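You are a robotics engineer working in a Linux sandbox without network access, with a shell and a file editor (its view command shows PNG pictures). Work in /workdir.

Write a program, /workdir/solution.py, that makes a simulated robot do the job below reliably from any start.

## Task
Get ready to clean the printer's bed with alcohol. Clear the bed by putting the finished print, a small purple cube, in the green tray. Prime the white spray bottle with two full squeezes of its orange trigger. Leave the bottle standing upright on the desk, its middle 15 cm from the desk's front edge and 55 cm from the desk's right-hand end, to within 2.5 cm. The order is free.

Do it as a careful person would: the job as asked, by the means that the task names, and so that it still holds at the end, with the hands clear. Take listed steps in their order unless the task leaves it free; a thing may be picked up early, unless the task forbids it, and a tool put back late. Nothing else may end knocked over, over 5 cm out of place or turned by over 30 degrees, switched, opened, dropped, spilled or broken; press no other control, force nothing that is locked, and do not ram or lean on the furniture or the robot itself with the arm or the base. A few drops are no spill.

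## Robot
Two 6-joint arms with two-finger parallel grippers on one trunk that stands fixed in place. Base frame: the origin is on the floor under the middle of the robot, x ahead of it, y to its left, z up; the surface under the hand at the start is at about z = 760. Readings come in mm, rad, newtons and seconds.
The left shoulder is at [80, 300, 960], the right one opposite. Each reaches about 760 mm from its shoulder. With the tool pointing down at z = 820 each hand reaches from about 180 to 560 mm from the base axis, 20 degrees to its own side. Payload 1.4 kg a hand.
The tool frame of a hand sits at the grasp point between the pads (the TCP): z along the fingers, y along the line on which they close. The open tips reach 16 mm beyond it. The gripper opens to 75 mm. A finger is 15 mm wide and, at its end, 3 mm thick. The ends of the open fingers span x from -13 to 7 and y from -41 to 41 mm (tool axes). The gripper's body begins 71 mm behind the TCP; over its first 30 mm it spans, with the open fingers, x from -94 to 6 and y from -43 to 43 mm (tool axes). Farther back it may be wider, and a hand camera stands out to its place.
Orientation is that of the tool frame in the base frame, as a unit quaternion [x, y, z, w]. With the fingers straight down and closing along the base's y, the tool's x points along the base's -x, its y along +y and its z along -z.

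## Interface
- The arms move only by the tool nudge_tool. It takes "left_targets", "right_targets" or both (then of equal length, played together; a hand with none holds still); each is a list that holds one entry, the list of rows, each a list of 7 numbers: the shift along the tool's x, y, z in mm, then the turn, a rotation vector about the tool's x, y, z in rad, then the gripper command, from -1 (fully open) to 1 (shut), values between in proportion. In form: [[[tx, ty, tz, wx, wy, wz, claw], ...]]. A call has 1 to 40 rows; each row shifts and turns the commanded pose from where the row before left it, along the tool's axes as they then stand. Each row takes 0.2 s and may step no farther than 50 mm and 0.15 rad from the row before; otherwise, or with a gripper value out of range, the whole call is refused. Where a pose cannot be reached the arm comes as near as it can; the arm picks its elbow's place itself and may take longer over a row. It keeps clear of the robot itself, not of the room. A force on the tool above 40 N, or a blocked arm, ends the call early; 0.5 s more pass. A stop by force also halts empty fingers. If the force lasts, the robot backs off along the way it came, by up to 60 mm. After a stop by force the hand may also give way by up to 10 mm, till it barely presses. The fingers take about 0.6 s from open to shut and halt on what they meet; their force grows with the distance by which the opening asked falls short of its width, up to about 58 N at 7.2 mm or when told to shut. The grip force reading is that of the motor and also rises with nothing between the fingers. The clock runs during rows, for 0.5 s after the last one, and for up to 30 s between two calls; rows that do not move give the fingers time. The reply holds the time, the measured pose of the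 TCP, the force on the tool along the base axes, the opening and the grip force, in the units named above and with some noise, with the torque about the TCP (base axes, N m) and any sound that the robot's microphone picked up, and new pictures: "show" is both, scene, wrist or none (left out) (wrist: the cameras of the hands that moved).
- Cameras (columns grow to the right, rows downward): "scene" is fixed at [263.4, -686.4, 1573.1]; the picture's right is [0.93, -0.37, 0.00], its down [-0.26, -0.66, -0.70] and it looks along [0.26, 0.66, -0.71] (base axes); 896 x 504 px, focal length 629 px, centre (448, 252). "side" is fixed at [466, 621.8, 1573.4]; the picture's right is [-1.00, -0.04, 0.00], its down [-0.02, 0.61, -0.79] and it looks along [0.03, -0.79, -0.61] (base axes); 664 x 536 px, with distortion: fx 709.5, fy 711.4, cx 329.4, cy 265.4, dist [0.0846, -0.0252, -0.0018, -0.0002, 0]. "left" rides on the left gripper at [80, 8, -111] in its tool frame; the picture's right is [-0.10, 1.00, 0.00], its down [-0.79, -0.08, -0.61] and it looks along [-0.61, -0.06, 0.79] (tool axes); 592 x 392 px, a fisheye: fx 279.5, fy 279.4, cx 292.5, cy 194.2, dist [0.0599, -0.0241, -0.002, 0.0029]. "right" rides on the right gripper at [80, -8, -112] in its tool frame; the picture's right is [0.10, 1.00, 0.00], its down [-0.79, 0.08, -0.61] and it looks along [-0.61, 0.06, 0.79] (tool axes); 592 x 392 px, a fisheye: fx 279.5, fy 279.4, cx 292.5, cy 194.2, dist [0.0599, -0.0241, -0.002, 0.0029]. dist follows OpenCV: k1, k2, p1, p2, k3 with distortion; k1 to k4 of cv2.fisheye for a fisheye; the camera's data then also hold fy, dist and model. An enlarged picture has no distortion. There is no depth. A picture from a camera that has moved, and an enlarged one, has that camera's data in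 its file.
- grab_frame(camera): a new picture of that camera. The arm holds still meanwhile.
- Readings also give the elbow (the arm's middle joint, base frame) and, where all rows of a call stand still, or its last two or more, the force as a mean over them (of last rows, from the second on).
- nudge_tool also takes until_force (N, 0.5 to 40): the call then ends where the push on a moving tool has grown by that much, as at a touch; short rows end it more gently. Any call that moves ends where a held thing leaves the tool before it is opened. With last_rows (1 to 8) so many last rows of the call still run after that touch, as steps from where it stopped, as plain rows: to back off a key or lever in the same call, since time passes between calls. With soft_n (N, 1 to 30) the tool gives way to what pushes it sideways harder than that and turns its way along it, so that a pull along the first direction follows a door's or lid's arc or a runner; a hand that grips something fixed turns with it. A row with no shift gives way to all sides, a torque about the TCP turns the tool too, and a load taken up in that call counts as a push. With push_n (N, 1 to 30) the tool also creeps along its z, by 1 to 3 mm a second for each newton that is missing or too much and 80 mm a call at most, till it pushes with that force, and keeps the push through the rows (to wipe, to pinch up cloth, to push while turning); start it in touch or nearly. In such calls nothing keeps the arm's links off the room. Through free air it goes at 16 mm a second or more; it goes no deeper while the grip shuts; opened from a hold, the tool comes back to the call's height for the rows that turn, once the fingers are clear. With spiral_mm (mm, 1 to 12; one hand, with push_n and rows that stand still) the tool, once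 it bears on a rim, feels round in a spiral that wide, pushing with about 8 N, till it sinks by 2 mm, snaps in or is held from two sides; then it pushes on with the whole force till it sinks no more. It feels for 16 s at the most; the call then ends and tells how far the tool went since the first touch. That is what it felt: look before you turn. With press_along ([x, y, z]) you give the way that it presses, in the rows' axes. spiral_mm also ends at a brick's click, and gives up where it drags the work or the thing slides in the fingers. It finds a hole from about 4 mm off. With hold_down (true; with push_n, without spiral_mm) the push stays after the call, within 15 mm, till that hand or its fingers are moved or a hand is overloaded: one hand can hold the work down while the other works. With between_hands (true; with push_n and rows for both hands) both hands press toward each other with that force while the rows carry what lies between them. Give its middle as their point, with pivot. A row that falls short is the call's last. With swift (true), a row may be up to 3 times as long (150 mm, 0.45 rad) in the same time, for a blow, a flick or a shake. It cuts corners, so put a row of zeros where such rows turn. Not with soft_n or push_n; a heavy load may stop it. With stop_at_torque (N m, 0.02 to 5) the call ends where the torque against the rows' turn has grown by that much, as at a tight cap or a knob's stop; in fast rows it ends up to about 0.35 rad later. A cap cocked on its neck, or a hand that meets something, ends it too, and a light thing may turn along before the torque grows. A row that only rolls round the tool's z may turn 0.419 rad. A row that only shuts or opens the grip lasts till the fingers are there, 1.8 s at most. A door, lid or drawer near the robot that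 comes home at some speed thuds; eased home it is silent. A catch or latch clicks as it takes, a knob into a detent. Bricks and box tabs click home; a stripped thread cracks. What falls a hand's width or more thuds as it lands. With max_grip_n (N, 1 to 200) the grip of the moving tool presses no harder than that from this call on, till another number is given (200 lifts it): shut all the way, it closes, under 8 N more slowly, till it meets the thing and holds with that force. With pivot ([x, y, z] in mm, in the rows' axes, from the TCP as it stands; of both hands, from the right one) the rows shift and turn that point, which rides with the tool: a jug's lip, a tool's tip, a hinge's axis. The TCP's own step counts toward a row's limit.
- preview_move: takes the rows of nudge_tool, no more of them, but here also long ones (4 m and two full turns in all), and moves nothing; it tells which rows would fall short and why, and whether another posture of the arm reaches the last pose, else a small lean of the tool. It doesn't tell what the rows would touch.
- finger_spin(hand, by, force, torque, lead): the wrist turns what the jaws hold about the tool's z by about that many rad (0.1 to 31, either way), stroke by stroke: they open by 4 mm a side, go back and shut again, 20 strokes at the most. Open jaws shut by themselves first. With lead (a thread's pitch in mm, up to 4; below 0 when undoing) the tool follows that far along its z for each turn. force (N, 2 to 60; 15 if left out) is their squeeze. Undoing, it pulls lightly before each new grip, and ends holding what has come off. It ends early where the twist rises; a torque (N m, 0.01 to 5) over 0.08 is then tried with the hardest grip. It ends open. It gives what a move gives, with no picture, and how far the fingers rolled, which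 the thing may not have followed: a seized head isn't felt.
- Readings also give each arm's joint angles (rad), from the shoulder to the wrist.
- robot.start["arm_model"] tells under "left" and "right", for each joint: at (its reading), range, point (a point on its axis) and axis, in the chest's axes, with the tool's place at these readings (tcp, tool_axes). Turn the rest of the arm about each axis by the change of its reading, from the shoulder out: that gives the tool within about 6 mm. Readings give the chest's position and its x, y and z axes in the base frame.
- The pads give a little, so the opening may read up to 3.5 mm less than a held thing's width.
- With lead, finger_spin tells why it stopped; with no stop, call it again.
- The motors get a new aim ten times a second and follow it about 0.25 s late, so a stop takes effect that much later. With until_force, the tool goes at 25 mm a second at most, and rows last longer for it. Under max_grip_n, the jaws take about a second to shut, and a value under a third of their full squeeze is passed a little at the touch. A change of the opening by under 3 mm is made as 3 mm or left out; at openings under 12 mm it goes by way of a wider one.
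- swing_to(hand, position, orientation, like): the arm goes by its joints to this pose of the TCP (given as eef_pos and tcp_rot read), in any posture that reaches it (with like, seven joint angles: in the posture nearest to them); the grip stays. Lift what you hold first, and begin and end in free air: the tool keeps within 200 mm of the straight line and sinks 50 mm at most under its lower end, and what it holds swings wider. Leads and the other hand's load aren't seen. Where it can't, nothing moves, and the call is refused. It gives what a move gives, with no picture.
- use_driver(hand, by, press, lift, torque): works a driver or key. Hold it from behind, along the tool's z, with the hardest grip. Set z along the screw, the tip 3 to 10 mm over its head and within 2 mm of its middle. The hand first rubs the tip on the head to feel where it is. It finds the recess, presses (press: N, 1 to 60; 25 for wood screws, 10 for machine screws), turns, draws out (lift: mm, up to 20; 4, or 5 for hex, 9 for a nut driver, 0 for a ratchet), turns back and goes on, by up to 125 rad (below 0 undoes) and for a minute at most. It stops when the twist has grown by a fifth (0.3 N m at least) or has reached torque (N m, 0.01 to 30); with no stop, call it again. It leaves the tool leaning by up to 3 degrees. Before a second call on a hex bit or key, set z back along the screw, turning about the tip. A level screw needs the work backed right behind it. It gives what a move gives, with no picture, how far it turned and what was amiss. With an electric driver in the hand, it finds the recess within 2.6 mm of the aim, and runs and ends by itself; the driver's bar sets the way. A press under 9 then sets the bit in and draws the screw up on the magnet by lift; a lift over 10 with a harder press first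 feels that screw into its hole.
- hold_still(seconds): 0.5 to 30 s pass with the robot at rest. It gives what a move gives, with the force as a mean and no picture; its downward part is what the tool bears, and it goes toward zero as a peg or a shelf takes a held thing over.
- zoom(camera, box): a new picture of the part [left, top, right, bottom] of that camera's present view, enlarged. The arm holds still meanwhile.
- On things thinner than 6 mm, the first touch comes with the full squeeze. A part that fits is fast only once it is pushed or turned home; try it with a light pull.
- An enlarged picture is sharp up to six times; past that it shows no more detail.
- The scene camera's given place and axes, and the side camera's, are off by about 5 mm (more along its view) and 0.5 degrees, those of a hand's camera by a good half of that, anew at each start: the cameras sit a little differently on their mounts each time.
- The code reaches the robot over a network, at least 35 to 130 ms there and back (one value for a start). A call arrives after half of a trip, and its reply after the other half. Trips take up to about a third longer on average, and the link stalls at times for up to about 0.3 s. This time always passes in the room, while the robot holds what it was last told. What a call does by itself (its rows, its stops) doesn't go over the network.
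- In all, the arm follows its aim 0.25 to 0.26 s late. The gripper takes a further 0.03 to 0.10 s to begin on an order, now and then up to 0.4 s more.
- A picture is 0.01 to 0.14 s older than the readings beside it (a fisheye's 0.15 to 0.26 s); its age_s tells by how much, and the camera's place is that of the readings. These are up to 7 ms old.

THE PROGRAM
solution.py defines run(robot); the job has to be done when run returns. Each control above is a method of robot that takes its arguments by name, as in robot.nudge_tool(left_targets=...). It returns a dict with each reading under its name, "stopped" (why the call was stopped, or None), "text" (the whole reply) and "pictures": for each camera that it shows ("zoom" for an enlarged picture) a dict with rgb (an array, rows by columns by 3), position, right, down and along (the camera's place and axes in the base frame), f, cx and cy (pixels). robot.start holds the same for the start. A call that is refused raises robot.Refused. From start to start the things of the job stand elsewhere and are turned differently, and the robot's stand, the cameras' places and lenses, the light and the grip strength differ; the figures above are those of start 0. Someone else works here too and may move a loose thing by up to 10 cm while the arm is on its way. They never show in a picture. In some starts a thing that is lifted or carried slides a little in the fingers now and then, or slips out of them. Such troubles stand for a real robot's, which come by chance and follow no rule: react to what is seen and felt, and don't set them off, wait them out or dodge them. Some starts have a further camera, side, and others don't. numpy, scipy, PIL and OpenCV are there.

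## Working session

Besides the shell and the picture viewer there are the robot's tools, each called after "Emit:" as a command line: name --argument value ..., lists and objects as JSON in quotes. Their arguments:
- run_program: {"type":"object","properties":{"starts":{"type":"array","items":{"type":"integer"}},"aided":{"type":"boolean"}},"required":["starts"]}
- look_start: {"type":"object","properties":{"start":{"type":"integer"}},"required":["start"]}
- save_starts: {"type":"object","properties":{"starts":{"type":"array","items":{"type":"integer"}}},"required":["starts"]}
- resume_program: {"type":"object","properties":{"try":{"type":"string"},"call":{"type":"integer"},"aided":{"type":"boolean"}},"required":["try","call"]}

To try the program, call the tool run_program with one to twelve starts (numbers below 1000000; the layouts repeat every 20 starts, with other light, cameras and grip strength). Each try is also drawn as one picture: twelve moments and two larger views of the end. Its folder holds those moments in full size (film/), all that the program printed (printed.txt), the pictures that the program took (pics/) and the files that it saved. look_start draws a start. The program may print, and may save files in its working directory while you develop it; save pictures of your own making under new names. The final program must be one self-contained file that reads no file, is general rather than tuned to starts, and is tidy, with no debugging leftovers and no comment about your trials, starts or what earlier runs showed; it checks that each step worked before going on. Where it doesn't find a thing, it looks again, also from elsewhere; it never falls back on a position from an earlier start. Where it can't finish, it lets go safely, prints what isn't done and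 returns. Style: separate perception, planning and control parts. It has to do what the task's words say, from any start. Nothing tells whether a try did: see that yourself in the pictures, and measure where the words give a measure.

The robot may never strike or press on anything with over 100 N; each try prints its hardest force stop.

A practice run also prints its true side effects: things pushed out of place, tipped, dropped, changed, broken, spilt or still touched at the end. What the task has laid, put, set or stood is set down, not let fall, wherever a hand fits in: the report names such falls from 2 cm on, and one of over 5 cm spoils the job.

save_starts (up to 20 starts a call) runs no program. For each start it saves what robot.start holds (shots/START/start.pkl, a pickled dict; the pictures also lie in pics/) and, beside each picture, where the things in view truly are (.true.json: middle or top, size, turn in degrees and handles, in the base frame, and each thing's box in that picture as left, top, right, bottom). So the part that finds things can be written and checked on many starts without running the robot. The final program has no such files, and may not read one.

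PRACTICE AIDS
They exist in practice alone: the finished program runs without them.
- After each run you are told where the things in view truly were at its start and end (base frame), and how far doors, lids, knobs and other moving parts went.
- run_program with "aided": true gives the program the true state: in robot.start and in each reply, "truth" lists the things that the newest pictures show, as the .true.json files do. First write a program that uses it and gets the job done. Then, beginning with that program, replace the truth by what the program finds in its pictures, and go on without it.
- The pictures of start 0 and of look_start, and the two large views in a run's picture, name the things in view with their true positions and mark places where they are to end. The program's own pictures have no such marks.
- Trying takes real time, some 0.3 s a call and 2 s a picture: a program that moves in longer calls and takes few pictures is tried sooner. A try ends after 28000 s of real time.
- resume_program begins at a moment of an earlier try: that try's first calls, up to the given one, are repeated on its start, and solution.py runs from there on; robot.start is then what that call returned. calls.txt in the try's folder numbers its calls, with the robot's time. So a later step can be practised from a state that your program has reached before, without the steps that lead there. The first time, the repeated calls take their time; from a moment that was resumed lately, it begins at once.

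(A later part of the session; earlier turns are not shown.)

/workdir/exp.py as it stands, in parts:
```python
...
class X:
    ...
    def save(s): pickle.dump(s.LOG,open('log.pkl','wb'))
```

```bash
cd /workdir && sed -n 70,97p runs/022_start20/dbg.txt | cut -c1-200; ls runs/022_start20/pics | sed -n 30,50p; grep -n "def " src/b_percep.py
```

```text
== inspect_tray
    [25] plan_path (563 90 970) (427 -306 1010) c4 m0 0.5s
  26 51.5 r n28 d(-216 -290 215) -> (427.4 -305.9 1009.4) y1 p81 F(-9 -1 -6) w74.9 g0.0  
        miss (0.6 -0.0 -0.0) sag (-4 6 -11 4 0 1) 
    [27] find_tray tray(527 -310 760) y10 m0.99 err(-4 -4 -0) y-1 E(-0.5 0.7 -1.7)(-2 0 5) 0.3s
    [28] zoom tray(530 -308 760) y10 m0.98 err(-1 -2 0) y-1 E(-0.0 0.2 -1.7)(0 0 1)
    [28] shows_cube_in False 0.0s
== inspect_cube
== search
    [29] find_cube None E(-0.0 0.2 -1.7)(0 0 1) 0.0s
    [30] find_cube None E(0.0 0.0 0.0)(0 0 0) 0.0s
    [31] find_cube cube(786 5 760) y14 m1.00 err(82 127 -148) y-0 E(-0.2 0.1 0.0)(-0 -0 -1) 0.1s
    [31] plan_path (562 -89 912) c44 m22 0.0s
  32 57.4 r n15 d(101 247 -55) -> (560.5 -92.3 907.9) y24 p47 F(-2 -1 2) w74.9 g0.1  
        miss (-1.1 -2.8 -4.3) sag (0 -2 0 -13 0 2) 
  33 58.2 r n1 d(0 0 0) -> (560.4 -92.3 908.0) y24 p47 F(-2 -1 1) w74.9 g0.0  
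    [34] find_cube None E(0.8 0.6 -1.4)(1 1 0) 0.0s
== search
    [35] find_cube None E(0.8 0.6 -1.4)(1 1 0) 0.0s
    [36] find_cube cube(693 -112 908) y15 m0.95 err(-11 10 -0) y1 E(0.2 -0.2 0.0)(0 0 3) 0.1s
    [36] plan_path (573 -133 999) c45 m20 0.0s
  37 61.9 r n7 d(21 -42 94) -> (575.4 -132.4 1002.0) y20 p54 F(-10 -3 -5) w74.9 g0.0  
        miss (1.6 0.9 3.0) sag (-3 12 -20 12 9 3) 
    [38] find_cube cube(711 -120 908) y17 m1.00 err(7 2 -0) y3 E(-0.2 -0.0 0.0)(-0 -0 1) 0.1s
    [38] fit cube(707 -122 908) y13 m1.00 err(3 0 -0) y-1 | bed(765 -199 908) y0 m0.67 err(4 0 0) y0 E(0.4 0.4 -0.9)(-0 -0 -0)
    [39] zoom cube(708 -121 908) y14 m1.00 err(4 1 0) y-0 E(0.5 0.2 -0.8)(0 0 -0)
== pick_cube
    [39] plan_cube_grasp (0 0 10) y2 p35 0.2s
025_zoom.png
026_right.json
026_right.png
027_scene.json
027_scene.png
034_right.json
034_right.png
035_zoom.json
035_zoom.png
036_right.json
036_right.png
037_scene.json
037_scene.png
038_side.json
038_side.png
041_right.json
041_right.png
043_right.json
043_right.png
044_scene.json
044_scene.png
16:    def updated(self, step, covariance):
29:def fixed_carrier(picture):
30:    def true_pose(offsets):
40:    def __init__(self, picture, carrier=None, belief=Belief(), mount=np.zeros(3)):
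54:    def believe(self, belief):
58:    def height_doubt(self, points):
64:    def project(self, points, pose=None):
75:    def _stretch(self, square):
79:    def rays(self, pixels):
89:    def on_level(self, pixels, height):
94:    def in_frame(self, pixels, border=2):
100:    def shows(self, points):
109:    def scale(self, point):
116:    def colour_at(self, pixels, colours):
120:    def rgb_at(self, pixels):
126:def likeness(rgb):
142:def colour_maps(rgb):
146:def visible_outline(view, thing):
152:def contrast(view, thing, places, gap):
162:def trace_edges(view, points, normals, colours, reach):
184:def edge_weights(strength):
188:def solve_robustly(residuals, start, prior, doubt, weights, width):
204:def fit(view, things, reach):
214:    def posed(trial):
217:    def residuals(trial):
243:def best_guess(view, guesses, gap):
253:def best_fit(view, things, reach, least):
266:def spots_on_ray(view, pixel, height, ranges):
273:def colour_peaks(view, colour, count):
284:def find_mount(view):
295:    def residuals(trial):
307:def find_bottle(view):
328:def find_cube(view):
349:def find_tray(view):
362:def map_tray(view, tray):
371:    def inside(points, margin):
382:def shows_cube_in(view, tray):
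390:def strongest_line(steps, slopes):
399:def find_desk(view):
404:    def steps(points, axis):
420:def find_bed(view, cube):
439:def seek(view, finder):
454:def track(view, thing, finder):
469:def refit(view, thing):
474:def survey(view, last_bottle):
```

```bash
cd /workdir && cat src/b_percep.py
```

```text
# =============================================================================
# Perception: find the things in pictures by fitting their outlines
# =============================================================================

# How far a hand, and a fixed camera, commonly lie turned and shifted from their readings.
HAND_DOUBT, FIXED_DOUBT = np.repeat([4.5 * DEG, 5.0], 3), np.repeat([0.5 * DEG, 7.0], 3)
# The share of that doubt which no picture takes away, and by how many doubts a picture may surprise.
LASTING_DOUBT, MOST_DOUBTS = np.repeat([0.22, 0.7], 3), 4.5


class Belief(NamedTuple):
    """The six offsets of a camera's carrier, in units of their first doubt, and their likely changes as columns."""
    offsets: np.ndarray = np.zeros(6)
    spread: np.ndarray = np.eye(6)

    def updated(self, step, covariance):
        """After a step, and with the covariance left over, both in units of the spread."""
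        left = np.sqrt(1 - LASTING_DOUBT ** 2)[:, None] * self.spread
        return Belief(self.offsets + self.spread @ step, sqrtm(left @ covariance @ left.T + np.diag(LASTING_DOUBT ** 2)))


class Carrier(NamedTuple):
    """What a camera rides on: its pose as read, its true pose for given offsets and, for a hand, its opening."""
    reading: Pose
    true_pose: Callable
    opening: float | None = None


def fixed_carrier(picture):
    def true_pose(offsets):
        twist, shift = np.split(offsets * FIXED_DOUBT, 2)
        return Pose(picture["position"] + shift, turn(twist))

    return Carrier(true_pose(np.zeros(6)), true_pose)


class View:
    """A picture with its camera model. Fitting things to it also corrects the belief about its carrier."""

    def __init__(self, picture, carrier=None, belief=Belief(), mount=np.zeros(3)):
        self.rgb = picture["rgb"].astype(np.float32)
        self.size = np.array(self.rgb.shape[1::-1])
        self.focal = np.array([picture["f"], picture.get("fy", picture["f"])], float)
        self.centre = np.array([picture["cx"], picture["cy"]], float) - 0.5
        self.fisheye = picture.get("model") == "fisheye"
        self.dist = np.array(picture.get("dist", np.zeros(5)), float)
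        self.maps = colour_maps(self.rgb)
        self.carrier = carrier or fixed_carrier(picture)
        reading = self.carrier.reading
        axes = Rotation.from_matrix(np.c_[picture["right"], picture["down"], picture["along"]]).as_matrix()
        self.camera = Pose(reading.to_own(np.array(picture["position"])) + mount, reading.axes.T @ axes)
        self.believe(belief)

    def believe(self, belief):
        self.belief, self.pose = belief, self.carrier.true_pose(belief.offsets)
        self.eye = self.pose.to_world(self.camera.place)[0]

    def height_doubt(self, points):
        """How far off in height points may be that were placed by this view."""
        own = self.pose.to_own(points)
        moved = [self.carrier.true_pose(self.belief.offsets + change).to_world(own) for change in self.belief.spread.T]
        return np.linalg.norm((moved - points)[..., 2], axis=0)

    def project(self, points, pose=None):
        seen = self.camera.to_own((pose or self.pose).to_own(points))
        if self.fisheye:
            across = np.hypot(seen[..., :1], seen[..., 1:2]) + 1e-9
            angle = np.minimum(np.arctan2(across, seen[..., 2:]), 1.6)
            flat = seen[..., :2] / across * angle * self._stretch(angle ** 2)
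        else:
            flat = np.clip(seen[..., :2] / np.maximum(seen[..., 2:], 1e-3), -9, 9)
            flat = flat * self._stretch(np.minimum((flat ** 2).sum(-1, keepdims=True), 1.5))
        return flat * self.focal + self.centre

    def _stretch(self, square):
        terms = self.dist if self.fisheye else self.dist[[0, 1, 4]]
        return np.polyval(np.r_[terms[::-1], 1], square)

    def rays(self, pixels):
        flat = (np.asarray(pixels, float) - self.centre) / self.focal
        bent = np.linalg.norm(flat, axis=-1, keepdims=True) + 1e-9
        straight = bent
        for _ in range(10):
            straight = bent / self._stretch(straight ** 2)
        angle = straight if self.fisheye else np.arctan(straight)
        seen = np.concatenate([flat / bent * np.sin(angle), np.cos(angle)], -1)
        return seen @ (self.pose.axes @ self.camera.axes).T

    def on_level(self, pixels, height):
        """Where the pixels' rays meet a level plane."""
        rays = self.rays(pixels)
        return self.eye + rays * (height - self.eye[2]) / np.minimum(rays[..., 2:], -1e-3)

    def in_frame(self, pixels, border=2):
        inside = ((pixels >= border) & (pixels < self.size - 1 - border)).all(-1)
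        if self.fisheye:
            inside &= np.linalg.norm((pixels - self.centre) / self.focal, axis=-1) < 1.08
        return inside

    def shows(self, points):
        """Whether the points lie in the picture and not behind the camera's own hand."""
        shown = self.in_frame(self.project(points))
        if self.carrier.opening is not None:
            rays = unit(points - self.eye) @ self.pose.axes
            for part in hand_parts(self.carrier.opening):
                shown &= np.isinf(part.entry(self.camera.place, rays, pad=2.5))
        return shown

    def scale(self, point):
        """Pixels per mm at that point."""
        ray = unit(point - self.eye)
        first = unit(np.cross(ray, [0.36, 0.48, 0.8]))
        steps = self.project(point + np.array([first, np.cross(ray, first)])) - self.project(point)
        return float(np.linalg.norm(steps, axis=1).mean())

    def colour_at(self, pixels, colours):
        cols, rows = np.moveaxis(np.clip(np.rint(pixels), 0, self.size - 1).astype(int), -1, 0)
        return self.maps[colours, rows, cols]

    def rgb_at(self, pixels):
        spots = pixels.reshape(len(pixels), -1, 2).astype(np.float32)
        values = cv2.remap(self.rgb, spots, None, cv2.INTER_LINEAR, borderMode=cv2.BORDER_REPLICATE)
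        return values.reshape(*pixels.shape[:-1], 3)


def likeness(rgb):
    """How much each colour shows, from log ratios so that the light's strength drops out.

    A step of about one is a plain edge of that colour.
    """
    r, g, b = np.moveaxis(np.log(rgb + 10), -1, 0)
    return np.stack([
        np.clip(np.minimum(r - g, 0.6 * (b - g)), 0.02, 0.3) / 0.2,
        np.clip(g - np.maximum(r, b), -0.05, 0.3) / 0.25,
        np.clip(np.minimum(r - b, 4 * (r - g) + 0.2), 0.2, 1.8) / 0.5,
        np.minimum(np.minimum(r, g), b) / 0.4,
        (r + g) / 0.4,
        -np.maximum(r, g) / 0.5,
    ])


def colour_maps(rgb):
    return likeness(cv2.GaussianBlur(rgb, (0, 0), 0.8))


def visible_outline(view, thing):
    points, normals, colours, weights = thing.shape.outline(thing.to_own(view.eye))
    shown = view.shows(thing.to_world(points))
    return points[shown], normals[shown], colours[shown], weights[shown], weights.sum()


def contrast(view, thing, places, gap):
    """For each place, how well the thing's outline there parts its colours from the surround."""
    points, normals, colours, weights = thing.shape.outline(thing.to_own(view.eye))
    sides = np.stack([points - gap * normals, points + gap * normals]) @ thing.axes.T
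    pixels = view.project(np.asarray(places)[:, None, None] + sides)
    values = view.colour_at(pixels, colours)
    steps = np.clip(values[:, 0] - values[:, 1], -0.5, 1) * view.in_frame(pixels).all(1)
    return steps @ weights / weights.sum()


def trace_edges(view, points, normals, colours, reach):
    """Search across the outline for its edge. Gives pixels, pixel normals and edge strengths."""
    pixels = view.project(points)
    along = unit(view.project(points + 0.3 * unit(np.cross(normals, points - view.eye))) - pixels)
    across = along[:, ::-1] * [1, -1]
    across *= np.sign(((view.project(points + 0.3 * normals) - pixels) * across).sum(1))[:, None]
    step = max(0.5, reach / 24)
    offsets = step * np.arange(-np.ceil(reach / step) - 6, np.ceil(reach / step) + 7)
    lanes = pixels[:, None, None] + offsets[:, None, None] * across[:, None, None]
    lanes = lanes + np.array([-1.2, 0, 1.2])[:, None] * along[:, None, None]
    rgb = view.rgb_at(lanes).mean(2)
    rows = np.arange(len(points))
    fall = -ndimage.gaussian_filter1d(likeness(rgb)[colours, rows], 2.2, axis=1, order=1, mode="nearest") * 5.5
    fall *= view.in_frame(lanes[:, :, 1], 1)
    best = 6 + np.argmax((fall * (1 - 0.5 * (offsets / reach) ** 2))[:, 6:-6], axis=1)
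    near = best[:, None] + np.arange(-4, 5)
    change = np.gradient(rgb, axis=1)[rows[:, None], near]
    pull = np.maximum((change * change.sum(1, keepdims=True)).sum(-1), 0) ** 2 + 1e-9
    found = (offsets[near] * pull).sum(1) / pull.sum(1)
    return pixels + found[:, None] * across, across, fall[rows, best]


def edge_weights(strength):
    return np.clip(strength / 0.3 - 0.3, 0, 1)


def solve_robustly(residuals, start, prior, doubt, weights, width):
    """Gauss-Newton with Cauchy weights on the residuals and a Gaussian prior on the values.

    Gives the values and, in units of their doubts, their covariance.
    """
    values = start.copy()
    for _ in range(6):
        now = residuals(values)
        slopes = np.array([(residuals(values + 1e-3 * d * e) - now) / 1e-3
                           for d, e in zip(doubt, np.eye(len(values)))]).T
        trust = weights / (1 + (now / width) ** 2) / (2 * width) ** 2
        normal = slopes.T @ (trust[:, None] * slopes) + np.eye(len(values))
        values -= doubt * np.linalg.solve(normal, slopes.T @ (trust * now) + (values - prior) / doubt)
    return values, np.linalg.inv(normal)


def fit(view, things, reach):
    """Fit the things, and the view's belief, to the edges within reach (mm) of their outlines."""
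    belief = view.belief
    values, prior, doubt = np.zeros(6), np.zeros(6), np.ones(6)
    for thing in things:
        square = isinstance(thing.shape, Edges)
        values = np.r_[values, thing.place, thing.yaw]
        prior = np.r_[prior, thing.place[:2], thing.level, 0 if square else thing.yaw]
        doubt = np.r_[doubt, 60, 60, 0.3, (0.7 if square else 15) * DEG]

    def posed(trial):
        return [replace(t, place=v[:3], yaw=v[3]) for t, v in zip(things, trial[6:].reshape(-1, 4))]

    def residuals(trial):
        world = np.vstack([t.to_world(own) for t, own in zip(posed(trial), samples)])
        pose = view.carrier.true_pose(belief.offsets + belief.spread @ trial[:6])
        return ((view.project(world, pose) - targets) * across).sum(1)

    for share in (1, 0.7, 0.45, 0.25, 0.12, 0.06):
        samples, traced, totals = [], [], []
        for thing in posed(values):
            points, normals, colours, weights, total = visible_outline(view, thing)
            if len(points) < 8:
                return [replace(t, match=0.0) for t in things]
            world = thing.to_world(points)
            scale = view.scale(world.mean(0))
            pixels = max(3.0, reach * share * scale)
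            found, normal, strength = trace_edges(view, world, normals @ thing.axes.T, colours, pixels)
            samples.append(points)
            totals.append(max(weights.sum(), 0.4 * total))
            traced.append((found, normal, weights * edge_weights(strength),
                           np.full(len(points), max(0.6, pixels / 5, 0.35 * scale))))
        targets, across, weights, widths = (np.concatenate(column) for column in zip(*traced))
        values, covariance = solve_robustly(residuals, values, prior, doubt, weights, widths)
        view.believe(belief.updated(values[:6], covariance[:6, :6]))
    hits = np.split(weights * (np.abs(residuals(values)) < 2 * widths), np.cumsum([len(s) for s in samples])[:-1])
    return [replace(t, match=float(hit.sum() / total)) for t, hit, total in zip(posed(values), hits, totals)]


def best_guess(view, guesses, gap):
    """Of (thing, places) pairs, the thing at the place where it stands out most, and how much."""
    best = (None, -1.0)
    for thing, places in guesses:
        scores = contrast(view, thing, places, gap)
        if scores.max() > best[1]:
            best = (replace(thing, place=places[scores.argmax()]), float(scores.max()))
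    return best


def best_fit(view, things, reach, least):
    """Fit each guess by itself and keep the best that is good enough, with its belief."""
    before, best = view.belief, (least, None, view.belief)
    for thing in things:
        view.believe(before)
        fitted, = fit(view, [thing], reach)
        surprise = np.linalg.norm(np.linalg.solve(before.spread, view.belief.offsets - before.offsets))
        if fitted.match > best[0] and surprise < MOST_DOUBTS:
            best = (fitted.match, fitted, view.belief)
    view.believe(best[2])
    return best[1]


def spots_on_ray(view, pixel, height, ranges):
    """Those spots along a pixel's ray that may lie at that height, within the arms' reach."""
    spots = view.eye + ranges[:, None] * view.rays(pixel)
    near = np.abs(spots[:, 2] - height) < 10 + 3 * view.height_doubt(spots)
    return spots[near & (spots[:, 0] > 250) & (spots[:, 0] < 900) & (np.abs(spots[:, 1]) < 600)]


def colour_peaks(view, colour, count):
    """Pixels in the middle of patches that stand out in that colour, at any size."""
    peaks, image = [], view.maps[colour]
    for size in 1, 2, 4, 8:
        small = cv2.resize(image, None, fx=1 / size, fy=1 / size, interpolation=cv2.INTER_AREA)
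        blobs = cv2.GaussianBlur(small, (0, 0), 2.5) - cv2.GaussianBlur(small, (0, 0), 7)
        rows, cols = np.nonzero((blobs == ndimage.maximum_filter(blobs, 7)) & (blobs > 0.12))
        peaks += [(blobs[r, c], (np.array([c, r]) + 0.5) * size - 0.5, size) for r, c in zip(rows, cols)]
    return [peak[1:] for peak in sorted(peaks, key=lambda peak: -peak[0])[:count]]


def find_mount(view):
    """How far a hand's camera sits from its given place, in the tool's frame, by its fingers' edges."""
    eye, points, normals = view.camera.place, [], []
    for side in (-1, 1):
        for outward, edge in zip((-side, side), FINGER_EDGES):
            corners = (np.array(edge) + [0, view.carrier.opening / 2, 0]) * [1, side, 1]
            for start, end in zip(corners, corners[1:]):
                normal = unit(np.cross(end - start, start - eye))
                points += list(np.linspace(start, end, 7))
                normals += [view.pose.axes @ normal * np.sign(normal[1]) * outward] * 7

    def residuals(trial):
        return ((view.project(view.pose.to_world(points - trial)) - targets) * across).sum(1)

    mount = np.zeros(3)
    for reach in 16, 10, 5, 3:
        targets, across, strength = trace_edges(view, view.pose.to_world(points - mount), np.array(normals), DARK, reach)
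        weights = edge_weights(strength)
        mount, _ = solve_robustly(residuals, mount, np.zeros(3), np.full(3, 4.0), weights, reach / 5)
    hits = (weights * (np.abs(residuals(mount)) < 1.2)).reshape(4, -1).mean(1)
    return mount if hits.min() > 0.4 else None


def find_bottle(view):
    """The upright bottle, searched from its orange collar."""
    trunk, seeds = Shape(BOTTLE_TRUNK, 5.0), []
    for pixel, size in colour_peaks(view, ORANGE, 80):
        spots = spots_on_ray(view, pixel, DESK_Z + COLLAR_Z, 90 * 1.04 ** np.arange(80))
        spots = np.array([s for s in spots if 4 < 2 * COLLAR_RADIUS * view.scale(s) / size < 24])
        if len(spots):
            feet = (spots[:, None] - grid([0], [0], COLLAR_Z + np.array([-4, 2, 8]))).reshape(-1, 3)
            facing = np.arctan2(*(feet[0] - view.eye)[1::-1])
            guesses = [(Thing(trunk, feet[len(feet) // 2], facing + yaw), feet) for yaw in (0, np.pi / 2)]
            seeds.append(best_guess(view, guesses, 5.0))
    guesses = []
    for seed, _ in sorted(seeds, key=lambda seed: -seed[1])[:3]:
        ray = seed.place + COLLAR_Z * UP - view.eye
        moves = grid((-0.08, -0.04, 0, 0.04, 0.08), (-4, 0, 4), (-4, 0, 4))
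        feet = seed.place + moves @ np.array([ray, unit(np.cross(ray, UP)), UP])
        turned = [(Thing(replace(BOTTLE, spacing=4.0), seed.place, yaw), feet) for yaw in np.arange(0, 360, 20) * DEG]
        guesses.append(replace(best_guess(view, turned, 3.0)[0], shape=BOTTLE))
    return best_fit(view, guesses, 8.0, 0.5)


def find_cube(view):
    """The purple cube, on the bed or down on the desk."""
    _, _, stats, middles = cv2.connectedComponentsWithStats((view.maps[PURPLE] > 0.95).astype(np.uint8))
    guesses = []
    for index in 1 + np.argsort(-stats[1:, cv2.CC_STAT_AREA])[:15]:
        area, (wide, high) = stats[index, cv2.CC_STAT_AREA], stats[index, 2:4]
        if area < 20 or area < 0.25 * wide * high:
            continue
        ray = view.rays(middles[index])
        ranges = 100 * view.scale(view.eye + 100 * ray) * 1.2 * CUBE_SIZE / np.sqrt(area) * 1.05 ** np.arange(-10, 6)
        for level in BED_Z, DESK_Z:
            spots = spots_on_ray(view, middles[index], level + CUBE_SIZE / 2, ranges)
            if len(spots):
                moves = grid((-3, 0, 3), (-3, 0, 3)) @ np.array([unit(np.cross(ray, UP)), UP])
                feet = (spots[:, None] + moves).reshape(-1, 3) - CUBE_SIZE / 2 * UP
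                turned = [(Thing(CUBE, feet[len(feet) // 2], yaw, level), feet) for yaw in np.arange(0, 90, 15) * DEG]
                guesses.append(best_guess(view, turned, 2.5))
    guesses = [thing for thing, score in sorted(guesses, key=lambda guess: -guess[1])[:3] if score > 0.4]
    return best_fit(view, guesses, 4.0, 0.55)


def find_tray(view):
    rows, cols = np.nonzero(view.maps[GREEN, ::3, ::3] > 0.7)
    spots = view.on_level(3.0 * np.c_[cols, rows], DESK_Z + TRAY_RIM / 2)
    spots = spots[(spots[:, 0] > 200) & (spots[:, 0] < 900) & (np.abs(spots[:, 1]) < 700)]
    if len(spots) < 40:
        return None
    middle = np.r_[np.median(spots[:, :2], axis=0), DESK_Z]
    steps = np.arange(-84, 85, 12)
    rough = [(Thing(TRAY, middle, yaw), middle + grid(steps, steps, [0])) for yaw in np.arange(0, 180, 8) * DEG]
    guess, _ = best_guess(view, rough, 9.0)
    return best_fit(view, [guess, replace(guess, yaw=guess.yaw + np.pi / 2)], 22.0, 0.5)


def map_tray(view, tray):
    """Distance to the nearest part in the tray, on a 1 mm grid in the tray's frame."""
    own = grid(*(np.arange(-half, half + 1) for half in TRAY_HALF), [TRAY_FLOOR])
    shape = (2 * TRAY_HALF + 1).astype(int)
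    rgb = view.rgb_at(view.project(tray.to_world(own)).reshape(*shape, 2))
    rgb = cv2.GaussianBlur(rgb, (0, 0), 1.0)
    eye = tray.to_own(view.eye)
    at_rim = own + (eye - own) * (TRAY_RIM - TRAY_FLOOR) / (eye[2] - TRAY_FLOOR)

    def inside(points, margin):
        return (np.abs(points[:, :2]) < TRAY_HALF - margin).all(1).reshape(shape)

    foreign = (likeness(rgb)[GREEN] < 0.5) & inside(own, TRAY_WALL + 2)
    rough = np.hypot(*np.gradient(np.log(rgb[..., 1] + 10))) > 0.06
    rough &= inside(own, TRAY_WALL + 6) & inside(at_rim, TRAY_WALL + 6)
    taken = ndimage.binary_opening(foreign | rough, np.ones((2, 2)))
    taken |= ndimage.binary_fill_holes(ndimage.binary_closing(taken, iterations=4))
    return ndimage.distance_transform_edt(~taken)


def shows_cube_in(view, tray):
    """Whether the tray holds a purple patch of about the size of the cube's top."""
    xs, ys = (np.arange(TRAY_WALL - half, half - TRAY_WALL) for half in TRAY_HALF)
    spots = tray.to_world(grid(xs, ys, [TRAY_FLOOR + CUBE_SIZE]))
    purple = (view.colour_at(view.project(spots), PURPLE) > 0.95) & view.shows(spots)
    return ndimage.binary_opening(purple.reshape(len(xs), len(ys)), np.ones((5, 5))).sum() > 0.3 * CUBE_SIZE ** 2


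def strongest_line(steps, slopes):
    """The line (row at the middle column, slope) along which a map's steps add up most."""
    columns = np.arange(steps.shape[1]) - steps.shape[1] // 2
    rows = np.arange(steps.shape[0])[:, None, None] + np.rint(slopes[:, None] * columns).astype(int)
    sums = steps[np.clip(rows, 0, len(steps) - 1), np.arange(steps.shape[1])].sum(-1)
    row, slope = np.unravel_index(sums.argmax(), sums.shape)
    return row, slopes[slope]


def find_desk(view):
    """The desk's front right corner. Its front face ends above the darker floor, and is mostly darker than its top."""
    xs, ys = np.arange(180, 800, 2.0), np.arange(-850, 150, 2.0)
    spots, size = grid(xs, ys, [DESK_Z]), (len(xs), len(ys))

    def steps(points, axis):
        rgb, shown = view.rgb_at(view.project(points).reshape(*size, 2)), view.shows(points).reshape(size)
        r, g, b = np.moveaxis(np.log(cv2.GaussianBlur(rgb, (0, 0), 0.7) + 10), -1, 0)
        wood = shown & (r - g > 0.08) & (r - b > 0.25)
        rise = np.roll(r + g, -2, axis) - np.roll(r + g, 2, axis)
        return np.clip(rise, -0.1, 0.3) * np.roll(wood, -2, axis) * np.roll(shown, 3, axis)

    slopes = np.arange(-0.24, 0.241, 0.004)
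    row, slope = strongest_line(0.5 * steps(spots, 0) + steps(spots - DESK_THICKNESS * UP, 0), slopes)
    front = xs[row] + slope * (ys - ys[len(ys) // 2])
    on_desk = (xs[:, None] > front) & (xs[:, None] < front + 300) & (ys < -200)
    column, lean = strongest_line((steps(spots, 1) * on_desk).T, slopes)
    right = ys[column] + lean * (front[column] - xs[len(xs) // 2])
    return Thing(DESK, np.array([np.interp(right, ys, front), right, DESK_Z]), -slope)


def find_bed(view, cube):
    """The printer's bed, from the foremost strip of its width that has the colour round the cube."""
    steps = np.arange(-240, 241, 2.0)
    square, offsets = (len(steps), len(steps)), grid(steps, steps, [0])
    spots = cube.place * [1, 1, 0] + BED_Z * UP + offsets
    rgb = cv2.GaussianBlur(view.rgb_at(view.project(spots).reshape(*square, 2)), (0, 0), 0.7)
    shade = np.log(rgb + 10).reshape(-1, 3)
    behind_cube = CUBE.parts[0].entry(cube.to_own(view.eye), unit(spots - view.eye) @ cube.axes, pad=4)
    shown = view.shows(spots) & np.isinf(behind_cube)
    usual = np.median(shade[shown & (np.linalg.norm(offsets, axis=1) < 35)], axis=0)
    odd = shown & ((shade - usual).max(1) > 0.45)
    depth = 40
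    seen, amiss = (ndimage.uniform_filter(mask.reshape(square).astype(float), (depth // 2, int(BED_HALF[1]) - 2)).ravel()
                   for mask in (shown, odd))
    possible = (seen > 0.4) & (offsets[:, 0] < depth / 2) & (np.abs(offsets[:, 1]) < BED_HALF[1])
    cost = np.where(possible, amiss / (seen + 1e-9) + 3e-4 * offsets[:, 0], np.inf)
    return Thing(BED, spots[cost.argmin()] + [BED_HALF[0] - depth / 2 - BED_LIP, 0, 0], 0.0, BED_Z)


def seek(view, finder):
    """Run the finder. Where the hand is much in doubt, it may have to begin from other likely offsets."""
    before, thing = view.belief, finder(view)
    belief = view.belief
    for angle in np.arange(6) * 60 * DEG if np.linalg.norm(before.spread[:2]) > 0.8 else ():
        if thing and thing.match > 0.8:
            break
        view.believe(before._replace(offsets=before.offsets + 1.7 * before.spread[:, :2] @ (np.sin(angle), np.cos(angle))))
        other = finder(view)
        if other and other.match > max(0.7, thing.match if thing else 0):
            thing, belief = other, view.belief
    view.believe(belief)
    return thing


def track(view, thing, finder):
    """The thing near its last known place; where it fits badly there, the finder may do better."""
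    before = view.belief
    near = best_fit(view, [thing], 3 * thing.shape.spacing + 2, 0.5) if thing else None
    if near and near.match > 0.75:
        return near
    fitted = view.belief
    view.believe(before)
    anew = finder(view)
    if anew and (not near or anew.match > near.match + 0.03):
        return anew
    view.believe(fitted)
    return near


def refit(view, thing):
    """The thing close to its last place, seen from a hand that has moved little since."""
    return best_fit(view, [thing], 6.0, 0.5)


def survey(view, last_bottle):
    """The tray and, as far as they show, the desk's corner and the bottle, under their names.

    The tray and the desk's edges fix the camera; the small, far bottle must not sway it.
    """
    alone = seek(view, find_tray)
    if not alone or alone.match < 0.75:
        return {}
    belief, tray = view.belief, alone
    for reach in 12.0, 5.0:
        tray, desk = fit(view, [tray, find_desk(view)], reach)
    if tray.match < 0.75 or desk.match < 0.45:
        view.believe(belief)
        return {"tray": alone}
    belief = view.belief
    view.believe(belief._replace(spread=0.01 * belief.spread))
    bottle = track(view, last_bottle, find_bottle)
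    view.believe(belief)
    return {"tray": tray, "desk": desk} | ({"bottle": bottle} if bottle and bottle.match > 0.6 else {})
```

```bash
cd /workdir && cat > t50.py <<'EOF'
from PIL import Image
import json,numpy as np
R='runs/022_start20/pics/'
a=Image.open(R+'027_scene.png').convert('RGB'); b=Image.open(R+'037_scene.png').convert('RGB'); c=Image.open(R+'038_side.png').convert('RGB')
W=Image.new('RGB',(896+664,1040))
W.paste(a,(0,0)); W.paste(b,(0,504)); W.paste(c,(896,0))
W.save('/tmp/v.png')
EOF
python t50.py; cat dev.py | head -60; cat wrap.py | head -110
```

```text
import glob,pickle,sys,types
def build(parts='ab'):
    return ''.join(open(f).read() for f in sorted(glob.glob('/workdir/src/*.py')) if f.split('/')[-1][0] in parts)
open('/workdir/built.py','w').write(build('abcde'))
from built import *
def load(n,run='005'):
    D={}; last=None
    for r in pickle.load(open(f'/workdir/runs/{run}_start{n}/log.pkl','rb')):
        if 'left_eef_pos' in r: last=r
        if 'tag' in r: D[r['tag']]={**last,**r}
    return D
def hview(D,tag):
    r=D[tag]; b=D[tag.replace('_z','')]; h=list(b['pictures'])[0]
    return View(list(r['pictures'].values())[0],(np.array(b[h+'_eef_pos']),Rotation.from_quat(b[h+'_tcp_rot']).as_matrix()),b[h+'_gripper_width'])
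def tthing(k,what):
    if what=='cube': t=k['test cube']; return Thing(CUBE,np.array(t['centre'])-[0,0,10],t['yaw']*DEG,t['centre'][2]-10)
    if what=='tray': t=k['finished parts tray']; return Thing(TRAY,np.array(t['centre'])-[0,0,15],t['yaw']*DEG)
    if what=='desk': t=k['oak desk']; return Thing(DESK,np.array(t['centre'])+[-416,-905,380.],0)
    if what=='bed': t=k['oak desk']; return Thing(BED,np.array(t['centre'])+[-35,-594,528.],0,908.)
    if what=='bottle':
        t=k['alcohol spray']; a=t['yaw']*DEG; return Thing(BOTTLE,np.r_[t['centre'][0]+9.5*np.cos(a),t['centre'][1]+9.5*np.sin(a),760.],a-np.pi)
def draw(v,things,k=1,flip=True):
    im=cv2.resize(v.rgb[...,::-1].astype(np.uint8),None,fx=k,fy=k,interpolation=cv2.INTER_CUBIC)
    for t in things:
        if t is None: continue
        p=visible_outline(v,t)[0]
        for u in v.project(t.to_world(p)): cv2.circle(im,tuple(np.rint((u+.5)*k-.5).astype(int)),1,(255,255,0),-1)
    return im[::-1,::-1].copy() if flip and v.carrier.opening is not None else im
def es(v):
    rd=v.carrier.reading; return 'E[%.1f %.1f %.1f|%.0f %.0f %.0f]'%(*(turn_vector(v.pose.axes@rd.axes.T)/DEG),*(v.pose.place-rd.place))
def ts(t,T):
    if t is None: return 'None'
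    per={id(CUBE):np.pi/2,id(TRAY):np.pi}.get(id(T.shape),2*np.pi); d=t.place-T.place
    return f'({d[0]:.0f},{d[1]:.0f},{d[2]:.0f} y{wrap(t.yaw-T.yaw,per)/DEG:.0f} m{t.match:.2f})'
def tile(ims,nx,h):
    ims=[cv2.resize(i,(int(i.shape[1]*h/i.shape[0]),h),interpolation=cv2.INTER_AREA) for i in ims]
    rows=[np.hstack(ims[i:i+nx]) for i in range(0,len(ims),nx)]; W=max(r.shape[1] for r in rows)
    return np.vstack([np.pad(r,((0,0),(0,W-r.shape[1]),(0,0))) for r in rows])
def rec(run):
    R={r['call']:r for r in pickle.load(open(glob.glob(f'/workdir/runs/{run}*/rec.pkl')[0],'rb'))}
    return R
def mkarms(run):
    import tr,os
    n=int(run.split('start')[1]); f=glob.glob(f'/workdir/runs/{run}*/start.pkl')
    class Rb: start=pickle.load(open(f[0],'rb')) if f else tr.start(n)
    return {h:Arm(Rb,h) for h in('left','right')}
def rview(R,n,arms=None):
    r=R[n]; name,p=list(r['pictures'].items())[0]; p=dict(p,rgb=cv2.imdecode(p['rgb'],1))
    if name in('scene','side'): return View(p)
    if name=='zoom': r=R[n-1]; name=list(r['pictures'])[0]
    arms[name]._note(r); return arms[name]._view(p)
def ktruth(r):
    k=r['known']; K={'oak desk':k.get('desk'),'alcohol spray':k.get('bottle'),'finished parts tray':k.get('tray'),'test cube':k.get('cube')}
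    return {w:tthing(K,w) for w,n in(('desk','oak desk'),('bottle','alcohol spray'),('tray','finished parts tray'),('cube','test cube')) if K[n]}

# ---------------- DEV WRAPPER ----------------
import pickle, traceback, functools, time as _time
_run = run
_LOG = open('dbg.txt', 'w', buffering=1); _K = {}; _REC = []; _N = [0]
def _p(*a): print(*a, file=_LOG)
def _r(v, n=0): return '(' + ' '.join('%.*f' % (n, x) for x in np.ravel(v)) + ')'
def _truth(r):
    for t in r.get('truth') or []:
        n = t['name']
        if n == 'test cube':
            if any(u['name'] == n and u['centre'][2] > 850 for u in r['truth']) and t['centre'][2] < 850 or t['centre'][1] > 300: continue
            if t['centre'][2] < 850:
                if 'tray' not in _K: continue
                o = (np.array(t['centre']) - _K['tray']['centre']) @ turn(_K['tray']['yaw'] * DEG * UP)
                if min(np.hypot(o[0] + 32.3, o[1] + 3.9), np.hypot(o[0] + 67.7, o[1] - 3)) < 6: continue
            n = 'cube'
        n = {'finished parts tray': 'tray', 'alcohol spray': 'bottle', 'oak desk': 'desk', 'alcohol spray trigger': 'trig'}.get(n, n)
        if n in ('cube', 'tray', 'bottle') and n in _K and (np.abs(np.array(_K[n]['centre']) - t['centre']).max() > 0.5 or t['tilt'] != _K[n]['tilt']): _p('      T', n, t['centre'], t['yaw'], 'tilt', t['tilt'])
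        if n == 'trig' and n in _K and t['now'] != _K[n]['now']: _p('      T trig', t['now'])
        _K[n] = t
def _tt(what):
    t = _K.get(what if what != 'bed' else 'desk')
    if not t: return None
    c = np.array(t['centre']); a = t['yaw'] * DEG
    return {'cube': (c - [0, 0, 10], a), 'tray': (c - [0, 0, 15], a), 'desk': (c + [-416, -905, 380.], 0), 'bed': (c + [-35, -594, 528.], 0),
            'bottle': (c + [9.5 * np.cos(a), 9.5 * np.sin(a), -112], a - np.pi)}[what]
def _ts(t):
    if t is None: return 'None'
    what = {id(CUBE): 'cube', id(TRAY): 'tray', id(DESK): 'desk', id(BED): 'bed'}.get(id(t.shape), 'bottle'); T = _tt(what)
    s = f'{what}{_r(t.place)} y{t.yaw / DEG:.0f} m{t.match:.2f}'
    return s + (f' err{_r(t.place - T[0])} y{wrap(t.yaw - T[1], {"cube": np.pi / 2, "tray": np.pi}.get(what, 2 * np.pi)) / DEG:.0f}' if T else '')
class _Rob:
    def __init__(s, robot): s._r = robot; s.start = robot.start; s.Refused = robot.Refused; _truth(robot.start)
    def __getattr__(s, name):
        def call(**k):
            r = getattr(s._r, name)(**k); _N[0] += 1
            if name == 'nudge_tool':
                h = 'left' if 'left_targets' in k else 'right'; rows = np.array(k[h + '_targets'][0]); R = Rotation.from_quat(r[h + '_tcp_rot']).as_matrix()
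                opt = {a: b for a, b in k.items() if 'targets' not in a and a != 'press_along'}
                if not k.get('show') or r['stopped']: _p(f"  {_N[0]} {r['t']} {h[0]} n{len(rows)} d{_r(R @ rows[:, :3].sum(0))} -> {_r(r[h + '_eef_pos'], 1)} y{np.degrees(np.arctan2(R[0, 1] * -1, R[1, 1])):.0f} p{np.degrees(np.arcsin(-R[2, 2])):.0f} F{_r(r[h + '_wrist_force'])} w{r[h + '_gripper_width']} g{r[h + '_gripper_force']}", opt or '', r['stopped'] or '', *[l for l in r['text'].split('\n') if 'out of reach' in l or 'heard' in l])
            if name == 'swing_to': h = k['hand']; _p(f"  {_N[0]} {r['t']} swing", _r(k['position']), '->', _r(r[h + '_eef_pos'], 1), f"F{_r(r[h + '_wrist_force'])} w{r[h + '_gripper_width']} g{r[h + '_gripper_force']}", r['stopped'] or '', r.get('heard') or '')
            _truth(r); _REC.append({**r, 'call': _N[0], 'name': name, 'known': dict(_K)})
            return r
        return call
def _spy(name, fmt):
    f = globals()[name]
    def g(*a, **k):
        t0 = _time.process_time(); r = f(*a, **k); _p('   ', f'[{_N[0]}]', name, fmt(a, r), '%.1fs' % (_time.process_time() - t0)); return r
    globals()[name] = g
def _es(v):
    rd = v.reading if isinstance(v, Arm) else v.carrier.reading
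    return f'E{_r(turn_vector(v.pose.axes @ rd.axes.T) / DEG, 1)}{_r(v.pose.place - rd.place)}'
for _n in 'find_cube', 'find_tray', 'find_bottle', 'find_desk': _spy(_n, lambda a, r: _ts(r) + ' ' + _es(a[0]))
for _n in 'plan_cube_grasp', 'plan_cube_drop', 'plan_neck_grasp': _spy(_n, lambda a, r: f'{_r(r.in_thing)} y{wrap(r.yaw) / DEG:.0f} p{r.pitch / DEG:.0f}')
_spy('plan_path', lambda a, r: ' '.join(_r(p.place) for p in r) + ' c%.0f m%.0f' % (min(a[0].clearance(between(x, y, np.linspace(0, 1, 20)), a[1].opening).min() for x, y in zip([a[1].pose] + r, r)), min(a[1].margin(between(x, y, np.linspace(0, 1, 20))).min() for x, y in zip([a[1].pose] + r, r))))
_spy('shows_cube_in', lambda a, r: str(r))
_spy('find_mount', lambda a, r: 'None' if r is None else _r(r, 1))
_sa = Job.see_again
def _sa2(s, arm, *a, **k):
    r = _sa(s, arm, *a, **k); _p('   ', f'[{_N[0]}] again', _ts(r), _es(arm), 'axis' + _r(arm.pose.to_own(r.to_world([0, 0, 173])), 1) if r.shape is BOTTLE else ''); return r
Job.see_again = _sa2
_mg = Job.magnify
def _mg2(s, arm, *a, **k):
    r = _mg(s, arm, *a, **k); _p('   ', f'[{_N[0]}] zoom', _ts(r[1]), _es(arm)); return r
Job.magnify = _mg2
_fit = fit
def fit(view, things, reach):
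    r = _fit(view, things, reach)
    if len(things) > 1:
        _p('   ', f'[{_N[0]}] fit', ' | '.join(map(_ts, r)), _es(view))
    return r
_sv = survey
def survey(view, last):
    r = _sv(view, last)
    if 'bottle' in r: _p(f'    [{_N[0]}] survey', _ts(r['bottle']), 'GOAL miss seen', _r(r['desk'].to_own(r['bottle'].to_world(BOTTLE_MIDDLE))[:2] - [150, 550], 1), 'true', _r((_tt('bottle')[0] + 7 * turn(_tt('bottle')[1] * UP)[:, 0] - _tt('desk')[0])[:2] - [150, 550], 1) if 'bottle' in _K and 'desk' in _K else '')
    return r
for _n, _f in list(vars(Job).items()):
    if callable(_f) and _n not in ('__init__', 'travel', 'see', 'fixed_views', 'rest_pose', 'attempt', 'holds_cube', 'see_again', 'round_neck', 'rest', 'free_hand', 'inspect', 'magnify'):
        def _w(f=_f, n=_n):
            def g(*a, **k):
                if not n.startswith('_'): _p('==', n)
                try: return f(*a, **k)
                except Setback as e: _p('!! SETBACK', n, e); raise
            return g
        setattr(Job, _n, _w())
_move = Arm._follow; _JL = []
def _mv(s, pts, *a):
    l0 = s.lead.copy(); _move(s, pts, *a); _p('        miss', _r(s.pose.place - pts[-1].place, 1), 'sag', _r(1000 * s.sag), f'L{s.load:.1f}' if s.load else '')
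    _JL.append((s.side, l0, s.lead.copy(), s.sag, s.reach.angles(s.reading), s.reach.angles(pts[-1]) - s.offsets, s.claw))
Arm._follow = _mv
_hop = Arm.hop
def _hp(s, pose, *a):
    _hop(s, pose, *a); _p('        miss', _r(s.pose.place - pose.place, 1), 'sag', _r(1000 * s.sag), f'L{s.load:.1f}')
Arm.hop = _hp
def run(robot):
    pickle.dump(dict(robot.start), open('start.pkl', 'wb'))
    try: _run(_Rob(robot))
    except Exception: _p(traceback.format_exc()); raise
    finally:
        for r in _REC:
            for p in (r.get('pictures') or {}).values(): p['rgb'] = cv2.imencode('.png', p['rgb'])[1]
        pickle.dump(_JL, open('jl.pkl', 'wb')); pickle.dump(_REC, open('rec.pkl', 'wb'))
```

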